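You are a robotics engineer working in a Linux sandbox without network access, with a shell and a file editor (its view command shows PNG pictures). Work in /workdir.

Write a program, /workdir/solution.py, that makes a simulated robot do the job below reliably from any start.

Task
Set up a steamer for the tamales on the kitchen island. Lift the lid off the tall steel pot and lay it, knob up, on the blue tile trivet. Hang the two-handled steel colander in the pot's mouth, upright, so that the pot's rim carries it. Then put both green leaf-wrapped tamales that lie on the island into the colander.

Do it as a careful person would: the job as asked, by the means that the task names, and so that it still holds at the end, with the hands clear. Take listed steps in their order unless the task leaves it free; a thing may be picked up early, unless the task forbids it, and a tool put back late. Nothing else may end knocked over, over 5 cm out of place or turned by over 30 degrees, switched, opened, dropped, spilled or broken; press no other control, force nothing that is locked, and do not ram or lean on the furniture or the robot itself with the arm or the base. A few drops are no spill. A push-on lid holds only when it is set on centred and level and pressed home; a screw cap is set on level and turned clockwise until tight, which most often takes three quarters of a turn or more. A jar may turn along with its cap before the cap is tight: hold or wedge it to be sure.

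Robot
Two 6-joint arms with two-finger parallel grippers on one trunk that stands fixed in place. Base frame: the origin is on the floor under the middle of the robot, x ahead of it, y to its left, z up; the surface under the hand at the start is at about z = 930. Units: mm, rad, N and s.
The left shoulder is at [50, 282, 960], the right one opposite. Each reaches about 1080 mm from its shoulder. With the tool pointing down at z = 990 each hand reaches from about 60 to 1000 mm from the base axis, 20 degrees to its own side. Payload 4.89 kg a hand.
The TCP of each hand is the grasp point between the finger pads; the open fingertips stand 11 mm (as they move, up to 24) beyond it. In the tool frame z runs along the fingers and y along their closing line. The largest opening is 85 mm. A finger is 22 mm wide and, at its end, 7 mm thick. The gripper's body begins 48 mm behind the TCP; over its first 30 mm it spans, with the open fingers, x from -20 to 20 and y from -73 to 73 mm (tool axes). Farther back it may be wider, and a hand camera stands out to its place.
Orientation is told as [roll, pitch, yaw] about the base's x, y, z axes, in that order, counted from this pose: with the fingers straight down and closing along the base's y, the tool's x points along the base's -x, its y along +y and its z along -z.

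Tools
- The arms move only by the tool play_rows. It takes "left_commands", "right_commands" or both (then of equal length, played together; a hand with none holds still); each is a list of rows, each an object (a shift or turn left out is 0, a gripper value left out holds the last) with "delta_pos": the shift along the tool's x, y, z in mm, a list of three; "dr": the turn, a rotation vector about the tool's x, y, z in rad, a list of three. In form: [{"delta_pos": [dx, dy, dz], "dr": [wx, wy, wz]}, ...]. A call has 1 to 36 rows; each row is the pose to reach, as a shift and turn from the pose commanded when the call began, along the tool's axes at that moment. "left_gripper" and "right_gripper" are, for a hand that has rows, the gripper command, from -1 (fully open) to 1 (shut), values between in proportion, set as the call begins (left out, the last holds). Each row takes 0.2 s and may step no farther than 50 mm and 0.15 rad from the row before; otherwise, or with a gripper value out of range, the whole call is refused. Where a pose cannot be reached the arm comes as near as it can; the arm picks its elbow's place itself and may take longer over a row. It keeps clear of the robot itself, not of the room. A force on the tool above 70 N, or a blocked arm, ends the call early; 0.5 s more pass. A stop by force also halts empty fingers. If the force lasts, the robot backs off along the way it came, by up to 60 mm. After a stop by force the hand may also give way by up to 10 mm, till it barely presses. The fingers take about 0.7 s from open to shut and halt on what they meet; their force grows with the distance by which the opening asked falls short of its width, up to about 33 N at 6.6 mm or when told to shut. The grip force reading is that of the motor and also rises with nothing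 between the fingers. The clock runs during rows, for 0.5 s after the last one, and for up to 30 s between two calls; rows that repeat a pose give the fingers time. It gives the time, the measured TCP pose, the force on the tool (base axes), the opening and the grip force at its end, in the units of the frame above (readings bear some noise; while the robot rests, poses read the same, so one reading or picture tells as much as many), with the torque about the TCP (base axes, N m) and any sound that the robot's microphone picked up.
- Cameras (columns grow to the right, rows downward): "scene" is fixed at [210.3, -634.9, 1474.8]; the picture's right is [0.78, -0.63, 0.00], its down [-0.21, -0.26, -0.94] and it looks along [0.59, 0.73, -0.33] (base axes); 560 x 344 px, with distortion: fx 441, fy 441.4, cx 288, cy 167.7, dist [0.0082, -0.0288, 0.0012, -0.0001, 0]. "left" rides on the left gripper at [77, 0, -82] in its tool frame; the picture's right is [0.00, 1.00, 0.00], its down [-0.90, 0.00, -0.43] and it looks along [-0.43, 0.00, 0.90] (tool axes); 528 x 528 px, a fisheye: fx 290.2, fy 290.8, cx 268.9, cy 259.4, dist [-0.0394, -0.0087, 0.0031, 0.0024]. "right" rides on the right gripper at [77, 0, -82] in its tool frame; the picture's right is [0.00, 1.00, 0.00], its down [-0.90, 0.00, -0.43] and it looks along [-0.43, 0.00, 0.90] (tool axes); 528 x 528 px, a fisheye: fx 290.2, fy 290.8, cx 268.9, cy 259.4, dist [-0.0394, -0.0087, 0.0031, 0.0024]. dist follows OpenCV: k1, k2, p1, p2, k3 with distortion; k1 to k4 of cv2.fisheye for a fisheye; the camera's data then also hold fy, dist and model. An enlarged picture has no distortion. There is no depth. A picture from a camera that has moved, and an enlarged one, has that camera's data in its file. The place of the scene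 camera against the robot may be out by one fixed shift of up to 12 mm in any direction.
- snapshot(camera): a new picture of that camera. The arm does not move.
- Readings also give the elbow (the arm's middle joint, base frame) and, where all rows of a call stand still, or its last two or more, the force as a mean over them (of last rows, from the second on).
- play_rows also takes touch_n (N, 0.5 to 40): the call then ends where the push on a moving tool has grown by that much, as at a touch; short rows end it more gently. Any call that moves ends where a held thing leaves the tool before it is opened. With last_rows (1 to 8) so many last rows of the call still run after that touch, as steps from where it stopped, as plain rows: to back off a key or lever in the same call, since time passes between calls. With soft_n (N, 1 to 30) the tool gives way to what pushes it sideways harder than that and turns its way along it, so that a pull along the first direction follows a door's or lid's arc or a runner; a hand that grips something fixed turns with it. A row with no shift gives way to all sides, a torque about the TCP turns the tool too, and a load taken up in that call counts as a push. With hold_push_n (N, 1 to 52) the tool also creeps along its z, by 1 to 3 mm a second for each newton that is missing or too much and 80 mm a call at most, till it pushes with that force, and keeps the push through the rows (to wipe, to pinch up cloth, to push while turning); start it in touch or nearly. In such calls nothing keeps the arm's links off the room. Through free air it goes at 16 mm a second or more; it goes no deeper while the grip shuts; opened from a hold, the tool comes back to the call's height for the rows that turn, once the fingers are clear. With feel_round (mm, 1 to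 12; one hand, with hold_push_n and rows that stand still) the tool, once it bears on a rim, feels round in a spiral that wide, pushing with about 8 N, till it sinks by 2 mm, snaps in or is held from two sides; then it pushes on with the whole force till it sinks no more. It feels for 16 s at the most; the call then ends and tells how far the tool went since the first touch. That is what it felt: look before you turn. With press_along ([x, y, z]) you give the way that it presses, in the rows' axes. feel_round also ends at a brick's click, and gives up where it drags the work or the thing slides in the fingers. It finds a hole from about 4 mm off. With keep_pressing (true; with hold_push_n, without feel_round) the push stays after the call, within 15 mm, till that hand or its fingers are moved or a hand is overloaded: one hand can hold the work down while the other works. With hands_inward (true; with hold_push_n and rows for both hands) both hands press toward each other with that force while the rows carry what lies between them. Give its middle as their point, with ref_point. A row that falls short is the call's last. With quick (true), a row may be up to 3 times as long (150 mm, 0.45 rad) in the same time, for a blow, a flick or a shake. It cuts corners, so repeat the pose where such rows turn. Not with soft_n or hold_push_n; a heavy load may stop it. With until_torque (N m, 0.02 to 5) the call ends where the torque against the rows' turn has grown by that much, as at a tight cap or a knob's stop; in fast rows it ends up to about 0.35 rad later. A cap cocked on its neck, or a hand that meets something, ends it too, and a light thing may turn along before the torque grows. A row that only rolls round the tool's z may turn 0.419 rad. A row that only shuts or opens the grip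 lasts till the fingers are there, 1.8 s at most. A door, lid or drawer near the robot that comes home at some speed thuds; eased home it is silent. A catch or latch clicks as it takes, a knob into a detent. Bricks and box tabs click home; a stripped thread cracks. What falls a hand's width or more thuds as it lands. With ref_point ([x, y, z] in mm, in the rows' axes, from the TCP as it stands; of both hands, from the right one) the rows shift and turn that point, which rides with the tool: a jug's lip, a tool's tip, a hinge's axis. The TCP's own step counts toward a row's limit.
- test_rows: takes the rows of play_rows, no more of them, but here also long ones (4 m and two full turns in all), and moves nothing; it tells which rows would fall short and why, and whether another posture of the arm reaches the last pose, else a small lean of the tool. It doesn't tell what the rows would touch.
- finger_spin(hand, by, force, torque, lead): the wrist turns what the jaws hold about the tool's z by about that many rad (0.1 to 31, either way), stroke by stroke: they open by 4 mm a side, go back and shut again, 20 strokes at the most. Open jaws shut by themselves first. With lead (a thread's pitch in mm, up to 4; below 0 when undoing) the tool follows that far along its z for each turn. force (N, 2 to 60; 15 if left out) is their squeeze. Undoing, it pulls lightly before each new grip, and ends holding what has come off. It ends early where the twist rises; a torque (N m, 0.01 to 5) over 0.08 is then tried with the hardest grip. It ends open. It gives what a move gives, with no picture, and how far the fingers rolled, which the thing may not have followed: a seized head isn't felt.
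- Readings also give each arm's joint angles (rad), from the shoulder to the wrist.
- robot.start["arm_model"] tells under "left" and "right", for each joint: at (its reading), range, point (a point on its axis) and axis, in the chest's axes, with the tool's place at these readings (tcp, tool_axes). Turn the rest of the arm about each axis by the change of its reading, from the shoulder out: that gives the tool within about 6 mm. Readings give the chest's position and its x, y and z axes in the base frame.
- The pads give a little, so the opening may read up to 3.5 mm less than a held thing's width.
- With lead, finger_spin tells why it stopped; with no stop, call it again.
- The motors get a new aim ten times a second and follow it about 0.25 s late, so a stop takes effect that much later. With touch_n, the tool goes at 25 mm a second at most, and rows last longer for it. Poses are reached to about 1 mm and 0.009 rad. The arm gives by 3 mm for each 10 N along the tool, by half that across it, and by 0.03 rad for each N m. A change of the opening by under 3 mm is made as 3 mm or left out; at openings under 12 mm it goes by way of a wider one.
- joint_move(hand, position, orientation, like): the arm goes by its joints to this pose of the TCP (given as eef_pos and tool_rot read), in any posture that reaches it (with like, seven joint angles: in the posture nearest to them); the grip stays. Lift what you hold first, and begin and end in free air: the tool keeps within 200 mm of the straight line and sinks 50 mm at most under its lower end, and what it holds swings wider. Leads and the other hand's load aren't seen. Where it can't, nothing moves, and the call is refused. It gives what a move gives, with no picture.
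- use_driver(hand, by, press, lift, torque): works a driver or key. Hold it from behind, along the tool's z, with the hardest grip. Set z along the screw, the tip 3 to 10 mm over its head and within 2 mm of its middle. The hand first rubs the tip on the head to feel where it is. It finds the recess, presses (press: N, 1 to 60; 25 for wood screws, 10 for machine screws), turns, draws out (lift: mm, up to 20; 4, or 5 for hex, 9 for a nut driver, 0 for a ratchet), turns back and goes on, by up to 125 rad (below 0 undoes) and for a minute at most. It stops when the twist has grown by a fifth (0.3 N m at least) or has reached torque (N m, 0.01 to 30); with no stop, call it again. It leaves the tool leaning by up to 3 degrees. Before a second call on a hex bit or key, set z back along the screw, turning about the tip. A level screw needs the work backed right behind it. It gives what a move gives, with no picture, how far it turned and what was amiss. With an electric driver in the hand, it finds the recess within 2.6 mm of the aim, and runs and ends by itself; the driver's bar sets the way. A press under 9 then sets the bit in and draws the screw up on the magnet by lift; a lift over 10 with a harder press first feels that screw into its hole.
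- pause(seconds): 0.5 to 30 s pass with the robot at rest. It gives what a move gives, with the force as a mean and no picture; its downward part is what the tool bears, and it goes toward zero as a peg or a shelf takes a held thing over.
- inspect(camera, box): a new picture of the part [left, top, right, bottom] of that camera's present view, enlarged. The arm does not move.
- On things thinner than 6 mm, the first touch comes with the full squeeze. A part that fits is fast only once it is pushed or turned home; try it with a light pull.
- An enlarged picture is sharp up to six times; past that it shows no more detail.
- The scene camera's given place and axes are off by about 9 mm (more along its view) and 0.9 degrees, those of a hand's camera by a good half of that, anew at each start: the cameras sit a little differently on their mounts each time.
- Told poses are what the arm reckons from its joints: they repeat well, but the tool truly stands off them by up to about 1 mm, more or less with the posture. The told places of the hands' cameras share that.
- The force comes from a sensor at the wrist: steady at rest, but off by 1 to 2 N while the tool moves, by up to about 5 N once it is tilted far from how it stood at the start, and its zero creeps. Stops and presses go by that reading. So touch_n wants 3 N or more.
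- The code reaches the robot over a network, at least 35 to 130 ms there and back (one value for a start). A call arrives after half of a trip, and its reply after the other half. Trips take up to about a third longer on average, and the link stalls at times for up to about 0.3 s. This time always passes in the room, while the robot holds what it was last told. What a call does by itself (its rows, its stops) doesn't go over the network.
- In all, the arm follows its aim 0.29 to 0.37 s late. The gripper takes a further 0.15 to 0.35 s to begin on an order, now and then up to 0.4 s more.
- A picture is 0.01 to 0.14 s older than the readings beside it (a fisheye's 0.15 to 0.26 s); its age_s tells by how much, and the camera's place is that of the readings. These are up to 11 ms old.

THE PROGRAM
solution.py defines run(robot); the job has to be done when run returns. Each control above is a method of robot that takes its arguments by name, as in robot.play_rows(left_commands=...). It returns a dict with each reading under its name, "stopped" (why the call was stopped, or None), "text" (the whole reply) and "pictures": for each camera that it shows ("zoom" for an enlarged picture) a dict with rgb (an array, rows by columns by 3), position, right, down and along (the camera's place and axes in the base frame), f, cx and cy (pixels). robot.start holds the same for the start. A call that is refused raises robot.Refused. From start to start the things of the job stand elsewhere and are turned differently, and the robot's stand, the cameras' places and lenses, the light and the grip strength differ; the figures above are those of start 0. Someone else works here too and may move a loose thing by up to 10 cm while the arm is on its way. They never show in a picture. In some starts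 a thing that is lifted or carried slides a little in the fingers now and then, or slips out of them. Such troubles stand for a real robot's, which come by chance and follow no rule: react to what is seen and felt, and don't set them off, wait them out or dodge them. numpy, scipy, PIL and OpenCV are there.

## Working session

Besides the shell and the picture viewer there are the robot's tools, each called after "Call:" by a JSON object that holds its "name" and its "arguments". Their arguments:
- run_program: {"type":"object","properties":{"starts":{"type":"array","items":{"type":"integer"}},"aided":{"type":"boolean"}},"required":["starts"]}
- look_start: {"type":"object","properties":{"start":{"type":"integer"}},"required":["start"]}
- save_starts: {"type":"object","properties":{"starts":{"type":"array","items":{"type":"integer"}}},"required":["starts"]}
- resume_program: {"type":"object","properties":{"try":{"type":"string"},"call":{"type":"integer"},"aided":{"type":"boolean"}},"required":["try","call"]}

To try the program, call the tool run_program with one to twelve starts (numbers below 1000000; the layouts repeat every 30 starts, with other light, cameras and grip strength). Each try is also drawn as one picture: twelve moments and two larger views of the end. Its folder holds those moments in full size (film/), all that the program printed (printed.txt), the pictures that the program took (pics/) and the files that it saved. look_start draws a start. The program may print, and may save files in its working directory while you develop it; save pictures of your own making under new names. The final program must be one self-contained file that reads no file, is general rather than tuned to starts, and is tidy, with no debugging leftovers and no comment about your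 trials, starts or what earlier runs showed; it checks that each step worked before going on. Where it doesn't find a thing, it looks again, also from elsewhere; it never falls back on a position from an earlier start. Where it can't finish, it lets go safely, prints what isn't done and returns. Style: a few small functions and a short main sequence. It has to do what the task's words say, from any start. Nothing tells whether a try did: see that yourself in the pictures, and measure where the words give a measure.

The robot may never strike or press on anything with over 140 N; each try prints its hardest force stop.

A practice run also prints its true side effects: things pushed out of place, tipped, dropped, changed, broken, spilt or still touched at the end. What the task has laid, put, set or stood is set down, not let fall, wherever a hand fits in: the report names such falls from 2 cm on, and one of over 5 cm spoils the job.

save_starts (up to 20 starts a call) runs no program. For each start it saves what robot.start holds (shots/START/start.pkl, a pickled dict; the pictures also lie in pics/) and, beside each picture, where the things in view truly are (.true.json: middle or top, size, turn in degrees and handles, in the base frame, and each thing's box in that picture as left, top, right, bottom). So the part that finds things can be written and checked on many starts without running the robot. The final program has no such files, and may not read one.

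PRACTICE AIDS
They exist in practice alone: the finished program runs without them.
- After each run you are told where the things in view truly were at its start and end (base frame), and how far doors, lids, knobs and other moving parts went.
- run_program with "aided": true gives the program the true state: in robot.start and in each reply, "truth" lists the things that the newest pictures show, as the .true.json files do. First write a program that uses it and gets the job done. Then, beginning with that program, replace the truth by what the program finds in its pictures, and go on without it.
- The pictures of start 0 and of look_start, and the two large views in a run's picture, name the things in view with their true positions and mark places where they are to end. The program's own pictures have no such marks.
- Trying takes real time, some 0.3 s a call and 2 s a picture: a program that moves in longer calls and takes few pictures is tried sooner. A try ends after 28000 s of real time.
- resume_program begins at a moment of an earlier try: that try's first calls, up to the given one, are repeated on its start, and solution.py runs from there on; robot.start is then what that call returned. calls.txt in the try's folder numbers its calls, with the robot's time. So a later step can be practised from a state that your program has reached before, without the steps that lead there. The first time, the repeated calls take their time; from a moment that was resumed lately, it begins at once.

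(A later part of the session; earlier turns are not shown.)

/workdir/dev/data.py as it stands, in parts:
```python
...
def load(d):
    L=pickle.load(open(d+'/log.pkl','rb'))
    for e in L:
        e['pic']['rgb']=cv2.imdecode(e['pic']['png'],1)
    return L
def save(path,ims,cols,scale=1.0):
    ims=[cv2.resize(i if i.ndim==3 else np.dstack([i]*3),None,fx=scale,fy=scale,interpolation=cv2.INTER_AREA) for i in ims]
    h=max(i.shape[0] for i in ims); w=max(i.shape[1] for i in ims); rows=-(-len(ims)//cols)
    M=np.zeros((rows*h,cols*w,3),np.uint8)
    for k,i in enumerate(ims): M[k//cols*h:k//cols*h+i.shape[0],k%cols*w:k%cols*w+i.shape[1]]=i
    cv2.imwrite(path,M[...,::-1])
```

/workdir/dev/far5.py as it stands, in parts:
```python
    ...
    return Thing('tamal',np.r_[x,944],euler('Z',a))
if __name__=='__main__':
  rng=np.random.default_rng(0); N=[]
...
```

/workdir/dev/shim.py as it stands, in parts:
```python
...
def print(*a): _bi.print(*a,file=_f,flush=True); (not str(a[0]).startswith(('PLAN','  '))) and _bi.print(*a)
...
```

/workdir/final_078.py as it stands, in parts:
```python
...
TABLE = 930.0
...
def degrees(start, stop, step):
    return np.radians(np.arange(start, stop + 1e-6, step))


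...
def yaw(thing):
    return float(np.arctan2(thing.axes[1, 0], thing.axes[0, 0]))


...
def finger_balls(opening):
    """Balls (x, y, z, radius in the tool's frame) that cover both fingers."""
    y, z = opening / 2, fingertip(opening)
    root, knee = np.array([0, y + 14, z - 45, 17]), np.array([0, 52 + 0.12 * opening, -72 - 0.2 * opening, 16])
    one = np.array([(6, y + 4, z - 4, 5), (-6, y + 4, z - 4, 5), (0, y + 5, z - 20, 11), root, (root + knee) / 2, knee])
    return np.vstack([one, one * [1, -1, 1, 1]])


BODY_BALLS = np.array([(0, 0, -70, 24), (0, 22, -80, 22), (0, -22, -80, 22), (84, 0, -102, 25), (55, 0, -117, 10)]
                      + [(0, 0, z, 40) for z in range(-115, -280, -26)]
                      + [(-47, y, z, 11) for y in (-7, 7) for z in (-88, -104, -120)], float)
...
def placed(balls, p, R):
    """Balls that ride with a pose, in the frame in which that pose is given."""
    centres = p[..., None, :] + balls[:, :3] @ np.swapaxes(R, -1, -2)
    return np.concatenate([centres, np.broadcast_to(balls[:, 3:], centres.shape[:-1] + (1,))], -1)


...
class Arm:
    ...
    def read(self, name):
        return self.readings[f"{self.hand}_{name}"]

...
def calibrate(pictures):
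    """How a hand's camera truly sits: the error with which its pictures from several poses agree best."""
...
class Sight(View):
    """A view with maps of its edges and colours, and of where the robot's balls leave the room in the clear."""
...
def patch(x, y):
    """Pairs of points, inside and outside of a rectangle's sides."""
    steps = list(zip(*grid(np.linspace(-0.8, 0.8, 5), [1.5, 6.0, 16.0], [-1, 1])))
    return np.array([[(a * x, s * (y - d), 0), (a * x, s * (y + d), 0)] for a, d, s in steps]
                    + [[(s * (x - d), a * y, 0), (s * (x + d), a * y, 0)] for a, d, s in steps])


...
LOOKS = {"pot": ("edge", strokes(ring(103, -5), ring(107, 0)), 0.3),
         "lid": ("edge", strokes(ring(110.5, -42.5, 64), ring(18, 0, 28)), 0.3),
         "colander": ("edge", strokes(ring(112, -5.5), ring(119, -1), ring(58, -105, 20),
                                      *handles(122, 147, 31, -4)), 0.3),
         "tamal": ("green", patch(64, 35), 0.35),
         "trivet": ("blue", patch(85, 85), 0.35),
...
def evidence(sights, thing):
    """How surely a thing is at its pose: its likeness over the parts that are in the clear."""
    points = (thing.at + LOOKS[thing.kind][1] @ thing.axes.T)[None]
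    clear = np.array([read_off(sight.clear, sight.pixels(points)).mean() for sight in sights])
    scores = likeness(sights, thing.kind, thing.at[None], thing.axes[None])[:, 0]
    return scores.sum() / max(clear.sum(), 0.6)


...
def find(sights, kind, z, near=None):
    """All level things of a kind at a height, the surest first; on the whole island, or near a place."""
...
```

```bash
cd /workdir && cat dev/p_2plan.py; cat dev/vh.py; cat dev/x5.py; cat dev/ed.py; cat build.sh
```

```text
# ---------------------------------------------------------------- grips, resting places and plans

# Grips are tool poses in a thing's frame. Ways are a thing's poses from the way in to where it rests.
Grips = namedtuple("Grips", "at axes cost")
Ways = namedtuple("Ways", "at axes cost")
Plan = namedtuple("Plan", "score hand thing take put")
# Openings to go in with and to let go with; the widths that a good grip reads;
# how far above its place a touch still counts as setting the thing down.
Handling = namedtuple("Handling", "enter release widths short")
HANDLING = {"lid": Handling(75.0, 62.0, (30, 42), 32.0),
            "colander": Handling(44.0, 34.0, (2, 12), 40.0),
            "tamal": Handling(OPEN, 80.0, (54, 76), 40.0)}


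def hoop(radius, z, size, n=16):
    return np.c_[radius * heading(np.arange(n) * 2 * np.pi / n) + z * UP, np.full(n, size)]


LOAD = {"lid": hoop(102, -39, 9),
        "colander": np.vstack([hoop(140, -6, 10), hoop(88, -52, 14), hoop(52, -117, 8)]),
        "tamal": np.array([(x, y, 0, 14) for x in (-51, 0, 51) for y in (-21, 21)], float)}


def lid_grips():
    toward, lean = grid(degrees(0, 350, 10), degrees(30, 72, 6))
    axes = leaning(toward, lean)
    return Grips(1.5 * UP - 8 * axes[..., 2], axes, 5 * lean)


def colander_grips():
    """Across the wall, clear of the handles, so deep that the flange lies behind the pads."""
    toward, spin, skew = grid(np.r_[degrees(40, 140, 10), degrees(220, 320, 10)], [-np.pi / 2, np.pi / 2],
                              degrees(0, 30, 10))
    axes = leaning(toward, np.radians(16), spin)
    return Grips(20 * axes[..., 2] - 113 * heading(toward) - UP, axes @ euler("Y", -skew), 15 * skew)


def tamal_grips():
    """Across the middle, with the fingertips down at the table. A little askew, the pads' edges get a firmer hold."""
    lean, skew, roll = grid(degrees(-10, 62, 6), degrees(-7.5, 7.5, 7.5), degrees(-8, 8, 4))
    axes = euler("ZX", skew, roll) @ leaning(0, lean)
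    high = fingertip(66) * np.cos(lean) + 11 * np.abs(np.sin(lean)) + 42 * np.abs(np.sin(roll)) - STANDS["tamal"]
    back = np.minimum(high / np.cos(lean), 10)[:, None] * axes[..., 2] * [1, 1, 0]
    return Grips(high[:, None] * UP - back, axes, 70 * np.abs(roll) + 8 * (abs(skew) < 0.01) + 3 * np.abs(lean - 0.3))


GRIPS = {"lid": lid_grips(), "colander": colander_grips(), "tamal": tamal_grips()}
ENOUGH = 12.0
WAY_IN = np.array([1.0, 0.65, 0.3, 0.0])


def ways_to(at, axes, entry, cost, tip=0.0):
    """Straight ways from `at + entry` to `at`; `tip` is a rotation vector that the thing loses on the way."""
    tips = WAY_IN[:, None] * (tip + np.zeros_like(entry))[:, None]
    tipped = Rotation.from_rotvec(tips.reshape(-1, 3)).as_matrix().reshape(tips.shape + (3,))
    return Ways(np.reshape(at, (-1, 1, 3)) + WAY_IN[:, None] * entry[:, None], tipped @ axes[:, None], cost)


def onto(at, yaws):
    return ways_to(at, euler("Z", yaws), np.tile(50 * UP, (len(yaws), 1)), np.zeros(len(yaws)))


def onto_trivet(trivet):
    return onto(trivet.at + STANDS["lid"] * UP, degrees(0, 350, 10))


def into_pot(pot):
    """Straight down; or, where the pot is far, from nearer by and foot first."""
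    spin, back = grid(degrees(0, 355, 5), [0, 25, 50])
    entry = (110 - 0.1 * back)[:, None] * UP - back[:, None] * [1, 0, 0]
    return ways_to(pot.at + COLANDER_OVER_POT * UP, euler("Z", spin), entry, 0.08 * back,
                   np.radians(0.3 * back)[:, None] * [0, -1, 0])


def into_colander(colander, inside):
    """Onto the bowl's floor or the tamal that lies there; a little short of that where the arm can't get so deep."""
    spin, slope, bank, short, ahead, back = grid(degrees(-75, 75, 15), degrees(-20, 30, 10), degrees(-20, 20, 10),
                                                 np.arange(0, 37, 6), [-30, -15, 0, 10], [0, 40, 55, 70])
    depth = 72 - 26 * inside - short
    at = colander.at - depth[:, None] * UP + ahead[:, None] * heading(spin)
    entry = (depth + 38)[:, None] * UP - back[:, None] * heading(spin)
    cost = 0.7 * short + 15 * np.abs(slope) + 20 * np.abs(bank) + 0.4 * np.abs(ahead) + 0.05 * back
    return ways_to(at, euler("ZYX", spin, slope, bank), entry, cost)


def paths(p, R, shifts):
    """Poses shifted step by step, with the steps along the last axis."""
    p = np.stack([p + shift for shift in shifts], -2)
    return p, np.broadcast_to(R[..., None, :, :], p.shape + (3,)).copy()


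def take_paths(thing, grips):
    """The tool's stand-off, a pose nearer by, the grip and the first lift."""
    p, R = thing.at + apply(thing.axes, grips.at), thing.axes @ grips.axes
    off = 15 * UP - 55 * R[..., 2]
    return paths(p, R, [off, 0.65 * off, 0, 30 * UP - [10, 0, 0]])


def put_paths(at, axes, grips):
    """The tool's poses for each grip along each way, and last the pose that it draws back to."""
    p, R = at + apply(axes, grips.at[:, None, None]), axes @ grips.axes[:, None, None]
    out = p[..., -1:, :] - 65 * R[..., -1:, :, 2] - [12, 0, 0]
    return np.concatenate([p, out], -2), np.concatenate([R, R[..., -1:, :, :]], -3)


def plan_move(hand, thing, grips, ways, things):
    """The best plan for one hand to take a thing by one of the grips and set it down by one of the ways.

    A single grip is one that the hand has already.
    """
    handling, held = HANDLING[thing.kind], len(grips.cost) == 1
    take = take_paths(thing, grips)
    joints = joints_for(hand, *take)[0]
    waiting = arm_balls(OTHER[hand], joints_for(OTHER[hand], *lookout(OTHER[hand]))[0])
    free = np.minimum(room(hand, *take, handling.enter, things), apart(arm_balls(hand, joints), waiting).min(-1))
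    shut = placed(finger_balls(np.mean(handling.widths)), take[0][:, 2], take[1][:, 2])
    free = np.full(1, ENOUGH) if held else np.minimum(np.minimum(free, clearance(shut, things) - 2), ENOUGH)
    keep = np.argsort(grips.cost - free)[:max(30, 40000 // len(ways.cost))]
    keep = keep[free[keep] > 0]
    grips, plan = Grips(*(v[keep] for v in grips)), Plan(-np.inf, hand, thing, None, None)
    sample = np.unique(np.geomspace(1, len(ways.cost), 10 ** 6 if held else 60000).astype(int)) - 1
    for some in np.array_split(np.argsort(ways.cost)[sample], len(sample) // 150 + 1):
        at, axes, cost = (v[some] for v in ways)
        if not len(keep) or plan.score > (free[keep] - grips.cost).max() - cost[0] - 1:
            break
        p, R = put_paths(at, axes, grips)
        margin = np.minimum(free[keep, None], room(hand, p, R, handling.release, things))
        margin = np.minimum(margin, clearance(placed(LOAD[thing.kind], at[:, :2], axes[:, :2]), things).min(-1))
        swing = np.abs(joints_for(hand, p[:, :, 0], R[:, :, 0])[0] - joints[keep, None, -1]).max(-1)
        score = margin - grips.cost[:, None] - cost - swing - 8 * np.maximum(swing - (0 if held else 2), 0)
        score[margin <= 0] = -np.inf
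        g, k = np.unravel_index(score.argmax(), score.shape)
        if score[g, k] > plan.score:
            taking = list(zip(take[0][keep[g]], take[1][keep[g]]))
            plan = Plan(score[g, k], hand, thing, taking, list(zip(p[g, k], R[g, k])))
    return plan


def plan_far(hand, thing, grips, ways, things):
    """The same; but where that plan is poor, a tamal may be held nearer its end, which reaches farther."""
    plan = plan_move(hand, thing, grips, ways, things)
    if thing.kind != "tamal" or plan.score > -15:
        return plan
    by_end = Grips(grips.at - [25, 0, 0], grips.axes, grips.cost + 4)
    return max(plan, plan_move(hand, thing, by_end, ways, things), key=lambda plan: plan.score)


def either_way(thing):
    return [thing, thing._replace(axes=thing.axes * [-1, -1, 1])] if thing.kind == "tamal" else [thing]


def best_plan(thing, ways, things, setbacks):
    """The best plan of either hand. After setbacks other grips get a chance, and so does the other hand."""
    grips, tries = GRIPS[thing.kind], sum(setbacks.values())
    grips = grips._replace(cost=grips.cost + 3 * tries * np.random.default_rng(tries).random(len(grips.cost)))
    plans = (plan_far(hand, end, grips, ways, things) for hand in SIDE for end in either_way(thing))
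    return max(plans, key=lambda plan: plan.score - 5 * setbacks[plan.hand] ** 2)


def turning(tamal):
    """Paths for the fingertips that push a tamal round by one end, each with its outcome and its cost."""
    for start, side, turn in zip(*grid(yaw(tamal) + np.array([0, np.pi]), [-1, 1], degrees(20, 80, 15))):
        pivot, sweep = tamal.at - 80 * heading(start), start + side * np.linspace(0.22, -turn, 8)
        after = Thing("tamal", pivot + 80 * heading(sweep[-1]), euler("Z", sweep[-1]))
        yield pivot + 130 * heading(sweep) + 46 * side * heading(sweep + np.pi / 2) - 7 * UP, after, 5 * turn


def tipping(tamal):
    """The same for laying a tamal flat that stands on its edge."""
    for across in heading(yaw(tamal) + np.array([-0.5, 0.5]) * np.pi):
        after = level(tamal._replace(at=tamal.at + 50 * across), standing("tamal"))
        yield tamal.at + np.linspace(-85, 30, 8)[:, None] * across + 10 * UP, after, 0.0


def plan_push(tamal, pushes, things):
    """A hand and a path for its shut fingers: the push that leaves a tamal easiest to grip, away from the edges."""
    options = []
    for tips, after, cost in pushes:
        outward = (after.at[:2] < np.minimum(tamal.at[:2], [450, -230])).any()
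        if outward or clearance(placed(LOAD["tamal"], after.at, after.axes), things) < 15:
            continue
        tips = np.vstack([tips[0] + 45 * UP, tips, tips[-2] + 45 * UP])
        for hand in SIDE:
            toward, lean = grid(reach_heading(hand, tamal.at) + degrees(-40, 40, 10), degrees(18, 60, 6))
            R = np.repeat(leaning(toward, lean)[:, None], len(tips), 1)
            p = tips - fingertip(0) * R[..., 2] + 11 * np.sin(lean)[:, None, None] * UP
            margin = np.minimum(room(hand, p, R, 0.0, things), ENOUGH)
            k = np.argmax(margin - lean)
            if margin[k] > 0:
                ease = max(room(hand, *take_paths(end, GRIPS["tamal"]), OPEN, things).max()
                           for end in either_way(after))
                options.append((min(ease, 30) + 0.3 * margin[k] - cost - 15 * lean[k], hand, list(zip(p[k], R[k]))))
    if not options:
        raise Stuck("No arm reaches the tamal")
    return max(options, key=lambda option: option[0])[1:]


def route(hand, start, goal, riding, things, other_arm):
    """Poses along a path through the joints that arches over the things, and swerves where that isn't enough."""
    a, b = (np.clip(joints_for(hand, *pose)[0], LOW, HIGH) for pose in (start, goal))
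    arch = np.stack(grid(*[[0, 0.06, 0.13, 0.22, 0.33, 0.46]] * 2))[..., None] * [0, -1, 0, -1, 0, 0]
    chance = np.random.default_rng(0)
    best, least = None, np.inf
    for swerve in np.r_[0, np.repeat([0.08, 0.16, 0.3], 4)]:
        out, back = arch + swerve * chance.normal(size=arch.shape)
        corners = np.broadcast_arrays(a, a + out, b + back, b)
        q = np.concatenate([np.linspace(u, v, n, axis=1) for u, v, n in zip(corners, corners[1:], (12, 40, 12))], 1)
        p, R, _ = posture(hand, q)
        balls = np.concatenate([arm_balls(hand, q), placed(riding, p, R)], -2)
        free = np.minimum(clearance(balls, things), (balls[..., 2] - balls[..., 3]).min(-1) - TABLE)
        free = np.minimum(free, apart(balls, other_arm))
        detour = np.linalg.norm(out, axis=-1) + np.linalg.norm(back, axis=-1)
        ends = min(free[0, 0], free[0, -1])
        cost = (np.maximum(55 - free, 0) ** 2).mean(-1) + 100 * detour
        cost += 200 * np.maximum(min(ends, 15) - free.min(-1), 0)
        cost[(free.min(-1) < min(4, ends - 2)) | ((q < LOW) | (q > HIGH)).any((1, 2))] = np.inf
        if cost.min() < least:
            best, least = list(zip(p[cost.argmin()], R[cost.argmin()])), cost.min()
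        if least < 1200:
            break
    if best is None:
        raise Stuck(f"There is no free way for the {hand} arm")
    return best


import sys,time,os; sys.path.insert(0,'dev')
from data import *
DEBUG={}
exec(''.join(open('dev/'+f).read() for f in ['p_0head.py','p_1arm.py','p_2plan.py','p_4see.py']))
np.set_printoptions(precision=2,suppress=True,linewidth=200)
RUNS=sorted(glob.glob('runs/008_start*')+glob.glob('runs/009_start1?')+glob.glob('runs/011_start4?'))
def truth(e):
    W={};n=0
    for t in e['truth']:
        k={'stock pot':('pot',86),'stock pot lid':('lid',21),'colander':('colander',62.5),'tile trivet':('trivet',4),'leaf-wrapped tamal':('tamal',0),'block of cheese':('block',0)}.get(t['name'])
        if not k: continue
        name=k[0]
        if name=='tamal': name+=str(n); n+=1
        W[name]=Thing(k[0],np.array(t['centre'],float)+k[1]*UP,euler('Z',np.radians(t.get('yaw',0))))
    return W
def tool(e,h): return np.array(e['now'][h+'_eef_pos']),Rotation.from_euler('xyz',e['now'][h+'_tool_rot']).as_matrix()@DOWN
CAL=pickle.load(open('dev/cal.pkl','rb'))
def sight(d,e):
    B=[]
    for h in SIDE:
        p,R=tool(e,h); B.append(placed(finger_balls(e['now'][h+'_width']),p,R))
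        B.append(placed(BODY_BALLS[:3],p,R) if h==e['cam'] else arm_balls(h,joints_for(h,p,R)[0]))
    return Sight(e['pic'],CAL[d,e['cam']],np.vstack(B))
import re
def newruns(*pats):
    D=sorted(d for p in pats for d in glob.glob('runs/'+p) if os.path.exists(d+'/trace.txt'))
    for d in D:
        c=re.findall(r'CAL \[(.*?)\] \[(.*?)\]',open(d+'/trace.txt').read())
        for h,(a,b) in zip(SIDE,c): CAL[d,h]=np.r_[np.array(a.split(),float),np.radians(np.array(b.split(),float))]
    return D
def draw(s,things,im=None):
    im=s.picture['rgb'].copy() if im is None else im
    for t,c in things:
        for u,v in s.pixels(t.at+LOOKS[t.kind][1].mean(1)@t.axes.T): cv2.circle(im,(round(u),round(v)),1,c,-1)
    return im


def get_bearings(job):
    import re
    for h,(a,b) in zip(SIDE,CALS): job.errors[h]=np.r_[np.array(a.split(),float),np.radians(np.array(b.split(),float))]
    job.laid_in,job.upset=1,True
    job.things={"colander":Thing("colander",np.array([850,158,1150.]),euler("Z",np.radians(48))),"pot":Thing("pot",np.array([850,158,1102.]),np.eye(3)),
      "trivet":Thing("trivet",np.array([837,445,938.]),np.eye(3)),"lid":Thing("lid",np.array([835,446,982.]),np.eye(3))}


CALS=[('-1.9  4.2 -3.9', '0.28 0.21 0.18'), ('-4.9  4.5 -5.3', '-0.25 -0.08 -0.33')]
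def sub(f,a,b):
    f='dev/'+f; s=open(f).read(); assert s.count(a)==1,(f,a,s.count(a)); open(f,'w').write(s.replace(a,b))
def between(f,start,end,new):
    f='dev/'+f; s=open(f).read(); i=s.index(start); j=s.index(end,i); open(f,'w').write(s[:i]+new+s[j:])
head,arm,plan,move,see,job='p_0head.py p_1arm.py p_2plan.py p_3move.py p_4see.py p_5job.py'.split()
#!/bin/bash
cd /workdir/dev
case $1 in
 aided) cat p_0head.py p_1arm.py p_2plan.py p_3move.py p_5job.py aided.py shim.py;;
 dev) cat p_0head.py p_1arm.py p_2plan.py p_3move.py p_4see.py p_5job.py shim.py;;
 final) cat p_0head.py p_1arm.py p_2plan.py p_3move.py p_4see.py p_5job.py;;
esac > ../solution.py
python3 -m py_compile ../solution.py
```

```bash
cd /workdir; ls runs/080_start238; cat runs/080_start238/printed.txt; sed -n 150,260p runs/080_start238/calls.txt | cut -c1-150
```

```text
calls.txt
film
film.png
pics
printed.txt
solution.py
The right arm did not get there: it fell short.
The right arm did not get there: stopped in row 6 (right hand): the held thing left the tool; the commanded pose is now the measured one.
The tamal is not where it was.
The right arm did not get there: stopped in row 12 (right hand): the force on the tool changed by as much as was asked; the commanded pose now lies on the row's line, as far along as the tool got.
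The tamal is not where it was.
The right arm did not get there: stopped in row 13 (right hand): the force on the tool changed by as much as was asked; the commanded pose now lies on the row's line, as far along as the tool got.
The right arm did not get there: stopped in row 11 (right hand): the force on the tool changed by as much as was asked; the commanded pose now lies on the row's line, as far along as the tool got.
Not done: put a tamal into the colander
150 303.8 s snapshot
151 307.8 s play_rows
152 308.9 s pause
153 309.1 s snapshot
154 310.2 s pause
155 310.3 s snapshot
156 316.0 s play_rows
157 317.1 s pause
158 317.3 s snapshot
159 319.1 s pause
160 320.7 s play_rows
161 321.7 s play_rows
162 323.6 s play_rows
163 324.7 s pause
164 324.8 s snapshot
165 328.8 s play_rows
166 329.9 s pause
167 330.1 s snapshot
168 331.3 s pause
169 331.4 s snapshot
170 338.5 s play_rows
171 339.6 s pause
172 339.8 s snapshot
173 341.6 s play_rows
174 342.7 s pause
175 342.9 s snapshot
176 346.4 s play_rows
177 348.0 s pause
178 349.6 s play_rows
179 350.6 s play_rows
180 352.4 s play_rows
181 356.6 s play_rows
182 357.8 s pause
183 357.9 s snapshot
184 359.1 s pause
185 359.2 s snapshot
186 364.5 s play_rows
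187 365.7 s pause
188 365.8 s snapshot
189 367.6 s pause
190 369.4 s play_rows
191 370.4 s play_rows
192 372.2 s play_rows
193 373.4 s pause
194 373.5 s snapshot
195 377.5 s play_rows
196 378.6 s pause
197 378.8 s snapshot
198 379.9 s pause
199 380.0 s snapshot
200 385.6 s play_rows
201 386.8 s pause
202 386.9 s snapshot
203 388.3 s play_rows
204 389.4 s pause
205 389.5 s snapshot
206 393.1 s play_rows
207 394.7 s pause
208 396.4 s play_rows
209 397.4 s play_rows
210 399.4 s play_rows
211 400.5 s pause
212 400.6 s snapshot
213 404.9 s play_rows
214 406.0 s pause
215 406.1 s snapshot
216 407.3 s pause
217 407.4 s snapshot
218 414.3 s play_rows
219 415.4 s pause
220 415.5 s snapshot
221 417.0 s play_rows
222 418.1 s pause
223 418.2 s snapshot
224 421.4 s play_rows
225 423.0 s pause
226 424.6 s play_rows
227 425.6 s play_rows
228 427.9 s play_rows
229 432.1 s play_rows
230 433.2 s pause
231 433.3 s snapshot
232 434.5 s pause
233 434.6 s snapshot
```

```bash
cd /workdir && ls runs/080_start238/pics | tr '\n' ' '; cat runs/080_start238/pics/188_right.json; echo; cat dev/data.py; cat dev/shim.py; ls runs | tail -70 | tr '\n' ' '
```

```text
000_left.json 000_left.png 000_right.json 000_right.png 000_scene.json 000_scene.png 003_left.json 003_left.png 007_left.json 007_left.png 011_right.json 011_right.png 015_right.json 015_right.png 017_left.json 017_left.png 019_right.json 019_right.png 024_left.json 024_left.png 028_left.json 028_left.png 032_left.json 032_left.png 040_left.json 040_left.png 042_right.json 042_right.png 053_left.json 053_left.png 055_right.json 055_right.png 059_left.json 059_left.png 062_left.json 062_left.png 066_left.json 066_left.png 074_left.json 074_left.png 076_right.json 076_right.png 086_left.json 086_left.png 088_right.json 088_right.png 093_left.json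 093_left.png 096_left.json 096_left.png 100_left.json 100_left.png 109_left.json 109_left.png 112_right.json 112_right.png 120_left.json 120_left.png 125_left.json 125_left.png 127_right.json 127_right.png 131_right.json 131_right.png 134_right.json 134_right.png 143_left.json 143_left.png 145_right.json 145_right.png 154_left.json 154_left.png 156_right.json 156_right.png 159_right.json 159_right.png 162_right.json 162_right.png 166_right.json 166_right.png 179_right.json 179_right.png 182_left.json 182_left.png 184_right.json 184_right.png 188_right.json 188_right.png 194_right.json 194_right.png 197_left.json 197_left.png 199_right.json 199_right.png 203_right.json 203_right.png 206_right.json 206_right.png 215_left.json 215_left.png 217_right.json 217_right.png 220_right.json 220_right.png 226_right.json 226_right.png 230_left.json 230_left.png 232_right.json 232_right.png 235_right.json 235_right.png 238_right.json 238_right.png 246_right.json 246_right.png 249_left.json 249_left.png 251_right.json 251_right.png 254_right.json 254_right.png 257_right.json 257_right.png 266_left.json 266_left.png 268_right.json 268_right.png {"position": [975.8, -186.3, 1118.4], "right": [0.7836, -0.6213, -0.0027], "down": [-0.6179, -0.7787, -0.1086], "along": [0.0655, 0.0868, -0.9941], "f": 290.2, "cx": 268.9, "cy": 259.4, "fy": 290.8, "dist": [-0.0394, -0.0087, 0.0031, 0.0024], "model": "fisheye", "age_s": 0.2}
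import pickle,glob,cv2,numpy as np
def load(d):
    L=pickle.load(open(d+'/log.pkl','rb'))
    for e in L:
        e['pic']['rgb']=cv2.imdecode(e['pic']['png'],1)
    return L
def save(path,ims,cols,scale=1.0):
    ims=[cv2.resize(i if i.ndim==3 else np.dstack([i]*3),None,fx=scale,fy=scale,interpolation=cv2.INTER_AREA) for i in ims]
    h=max(i.shape[0] for i in ims); w=max(i.shape[1] for i in ims); rows=-(-len(ims)//cols)
    M=np.zeros((rows*h,cols*w,3),np.uint8)
    for k,i in enumerate(ims): M[k//cols*h:k//cols*h+i.shape[0],k%cols*w:k%cols*w+i.shape[1]]=i
    cv2.imwrite(path,M[...,::-1])


# ---- development shim
import pickle as _pk, time as _tm, builtins as _bi
_f=open('trace.txt','w')
def print(*a): _bi.print(*a,file=_f,flush=True); (not str(a[0]).startswith(('PLAN','  '))) and _bi.print(*a)
class _Spy:
    def __init__(s,robot):
        s.r=robot; s.start=robot.start; s.Refused=robot.Refused; s.last_truth=robot.start.get('truth',[]); s.tag='start'; s.log=[]; s.calls=[]; s.n=0; s.note(robot.start,'start',{})
    def note(s,r,name,kw):
        T=r.get('truth')
        if T is not None: s.last_truth=T
        if 'clock' in r: s.now={k:v for k,v in r.items() if k not in('pictures','truth','text','arm_model')}
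        s.calls.append(dict(n=s.n,name=name,hand='left' if 'left_commands' in kw else 'right' if 'right_commands' in kw else None,kw={k:v for k,v in kw.items() if 'commands' not in k},truth=T,now=s.now,stopped=r.get('stopped'),fresh='clock' in r))
        if r.get('stopped'): print(f'    [{s.n}] stop',r['stopped'][:90])
        for cam,p in r['pictures'].items():
            q={k:v for k,v in p.items() if k!='rgb'}; q['png']=cv2.imencode('.png',p['rgb'])[1]
            s.log.append(dict(n=s.n,tag=s.tag,cam=cam,pic=q,truth=T,now=s.now))
    def __getattr__(s,name):
        def call(**kw):
            s.n+=1
            r=getattr(s.r,name)(**kw); s.note(r,name,kw); return r
        return call
def _tagged(f,tag):
    def g(*a,**k):
        SPY.tag=tag(*a); return f(*a,**k)
    return g
survey=_tagged(survey,lambda *a:'survey'); get_bearings=_tagged(get_bearings,lambda *a:'cal')
look_closely=_tagged(look_closely,lambda *a:('close ' if a[4]>20 else 'at ')+a[3].kind); look_at_load=_tagged(look_at_load,lambda *a:'load '+a[1].load.kind)
def _err(t):
    k={'stock pot':('pot',86),'stock pot lid':('lid',21),'colander':('colander',62.5),'tile trivet':('trivet',4),'leaf-wrapped tamal':('tamal',0),'block of cheese':('block',0)}
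    C=[np.array(x['centre'])+k[x['name']][1]*t.axes[:,2] for x in _recent() if k.get(x['name'],(0,))[0]==t.kind]
    return f"{t.kind}{np.round(t.at).astype(int).tolist()} t{np.degrees(tilt(t)):.0f} "+(f"e{np.round(min((t.at-c for c in C),key=np.linalg.norm)).astype(int).tolist()}" if C else '')
def _recent(): return [t for c in SPY.calls[-4:] for t in c['truth'] or []][::-1]
def _after(f,show):
    def g(*a,**k):
        r=f(*a,**k); print(f'  [{SPY.n}]',show(r,*a)); return r
    return g
recognise=_after(recognise,lambda r,job,S:f'SURVEY {bool(r)} in={job.laid_in} '+' | '.join(_err(t)+f' {evidence(S,t):.2f}' for t in job.things.values()))
look_closely=_after(look_closely,lambda r,*a:'CLOSE '+_err(r))
look_at_load=_after(look_at_load,lambda r,job,arm,t:'LOAD '+_err(arm.carried())+(' -> '+_err(job.things[t]) if t else ''))
best_plan=_after(best_plan,lambda r,*a:f'PLAN {r.thing.kind} {r.hand} {r.score:.1f} {r.put and r.put[-2][0].round()}')
sees_tamal_inside=_after(_tagged(sees_tamal_inside,lambda *a:'inside'),lambda r,*a:f'INSIDE {r}')
calibrate=_after(calibrate,lambda r,*a:f'CAL {r[:3].round(1)} {np.degrees(r[3:]).round(2)}')
_run=run
def run(robot):
    global SPY
    SPY=spy=_Spy(robot); t0=_tm.process_time()
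    try: _run(spy)
    finally:
        _pk.dump(spy.log,open('log.pkl','wb')); _pk.dump(spy.calls,open('calls.pkl','wb')); print('  cpu',round(_tm.process_time()-t0))
073_start132 073_start135 073_start139 073_start145 073_start175 073_start85 074_start132 074_start135 074_start145 074_start175 074_start55 074_start85 075_start200 075_start201 075_start202 075_start203 075_start204 075_start205 075_start206 075_start207 075_start208 075_start209 075_start210 075_start211 076_start205 076_start235 076_start265 076_start295 077_start175 077_start205 077_start30 077_start325 077_start355 077_start37 077_start44 077_start85 078_start212 078_start213 078_start214 078_start215 078_start216 078_start217 078_start218 078_start219 078_start220 078_start221 078_start222 078_start223 079_start224 079_start225 079_start226 079_start227 079_start228 079_start229 079_start230 079_start231 079_start232 079_start233 079_start234 079_start385 080_start236 080_start237 080_start238 080_start239 080_start240 080_start241 081_start237 081_start238 082_start237 083_start237 
```

```bash
cd /workdir && cat > dev/oe1.py <<'EOF'
exec(open('dev/vh.py').read())
import json
def pic(d,n):
    j=json.load(open(f'{d}/pics/{n}.json')); j={k:(np.array(v) if isinstance(v,list) else v) for k,v in j.items()}
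    j['rgb']=cv2.imread(f'{d}/pics/{n}.png')[...,::-1].copy(); return j
def toolof(p):
    A=np.c_[p['right'],p['down'],p['along']]; C=np.array([[0,1,0],[-.9026,0,-.4305],[-.4305,0,.9026]]).T
    R=A@C.T; return p['position']-R@[77,0,-82],R
def sight2(p,err,w=85):
    t=toolof(p); return Sight(p,err,np.vstack([placed(finger_balls(w),*t),placed(BODY_BALLS[:3],*t)]))
if __name__=='__main__':
    d='runs/080_start238'
    err=calibrate([pic(d,n) for n in ('000_right','011_right','015_right')]); print(err)
    ims=[]
    for n in '188 194 203 206 220 226 235 238 254 257'.split():
        s=sight2(pic(d,n+'_right'),err); t=toolof(s.picture)
        out=[];T=[]
        for w,z in ((35,TABLE+14),(35,TABLE+35),(14,TABLE+35),(18,TABLE+35),(22,TABLE+35),(14,TABLE+60)):
            LOOKS['tamal']=('green',patch(64,w),0.2)
            f=find([s],'tamal',z,t[0]+60*t[1][:,2])
            out.append(f'{w}/{z-TABLE:.0f}: '+(f'{evidence([s],f[0]):.2f} {f[0].at[:2].round()} {np.degrees(yaw(f[0])):.0f}' if f else '-'))
        print(n,t[0].round(),' | '.join(out))
        ims+= [s.picture['rgb'],(255*s.maps['green']*s.clear).astype(np.uint8)]
    save('pics/oe1.png',ims,6,0.55)
EOF
python3 dev/oe1.py
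```

```text
[ 1.82 -2.63 -3.47  0.01  0.01 -0.  ]
188 [ 962. -204. 1008.] 35/14: 0.40 [ 948. -157.] 43 | 35/35: 0.39 [ 956. -153.] 42 | 14/35: 0.58 [ 977. -157.] 48 | 18/35: 0.64 [ 977. -157.] 45 | 22/35: 0.48 [ 976. -156.] 51 | 14/60: 0.73 [ 975. -162.] 45
194 [ 942. -229. 1059.] 35/14: 0.33 [ 958. -149.] 46 | 35/35: 0.36 [ 965. -142.] 48 | 14/35: 0.64 [ 977. -154.] 44 | 18/35: 0.62 [ 971. -162.] 45 | 22/35: 0.49 [ 974. -159.] 40 | 14/60: 0.76 [ 974. -163.] 45
203 [ 967. -190. 1015.] 35/14: 0.36 [ 962. -189.] 46 | 35/35: 0.36 [ 960. -150.] 45 | 14/35: 0.56 [ 973. -160.] 47 | 18/35: 0.64 [ 972. -161.] 45 | 22/35: 0.50 [ 971. -160.] 50 | 14/60: 0.70 [ 976. -163.] 45
206 [ 952. -197.  991.] 35/14: 0.34 [ 942. -164.] 44 | 35/35: 0.37 [ 960. -152.] 45 | 14/35: 0.56 [ 975. -155.] 45 | 18/35: 0.59 [ 971. -162.] 45 | 22/35: 0.47 [ 968. -157.] 45 | 14/60: 0.71 [ 975. -162.] 45
220 [ 959. -203. 1012.] 35/14: 0.39 [ 954. -156.] 46 | 35/35: 0.38 [ 964. -146.] 49 | 14/35: 0.65 [ 979. -157.] 47 | 18/35: 0.63 [ 979. -157.] 44 | 22/35: 0.52 [ 982. -161.] 46 | 14/60: 0.75 [ 975. -161.] 45
226 [ 937. -226. 1062.] 35/14: 0.33 [ 957. -150.] 44 | 35/35: 0.29 [ 977. -160.] 21 | 14/35: 0.69 [ 979. -155.] 44 | 18/35: 0.63 [ 980. -157.] 43 | 22/35: 0.51 [ 971. -156.] 44 | 14/60: 0.77 [ 974. -163.] 45
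235 [ 956. -194. 1010.] 35/14: 0.31 [ 975. -178.] 43 | 35/35: 0.37 [ 965. -142.] 45 | 14/35: 0.63 [ 978. -157.] 47 | 18/35: 0.62 [ 979. -157.] 44 | 22/35: 0.51 [ 981. -160.] 45 | 14/60: 0.73 [ 975. -161.] 45
238 [ 961. -188.  988.] 35/14: 0.35 [ 973. -134.] 44 | 35/35: 0.34 [ 966. -140.] 46 | 14/35: 0.58 [ 978. -156.] 47 | 18/35: 0.58 [ 978. -157.] 44 | 22/35: 0.49 [ 981. -160.] 46 | 14/60: 0.77 [ 974. -164.] 45
254 [ 956. -201. 1012.] 35/14: 0.36 [ 949. -158.] 46 | 35/35: 0.36 [ 956. -154.] 42 | 14/35: 0.59 [ 968. -164.] 46 | 18/35: 0.58 [ 977. -158.] 44 | 22/35: 0.48 [ 972. -154.] 45 | 14/60: 0.71 [ 975. -162.] 45
257 [ 962. -195.  990.] 35/14: 0.38 [ 947. -162.] 45 | 35/35: 0.37 [ 953. -156.] 42 | 14/35: 0.55 [ 963. -169.] 47 | 18/35: 0.55 [ 963. -169.] 45 | 22/35: 0.44 [ 980. -162.] 46 | 14/60: 0.68 [ 976. -161.] 45
```

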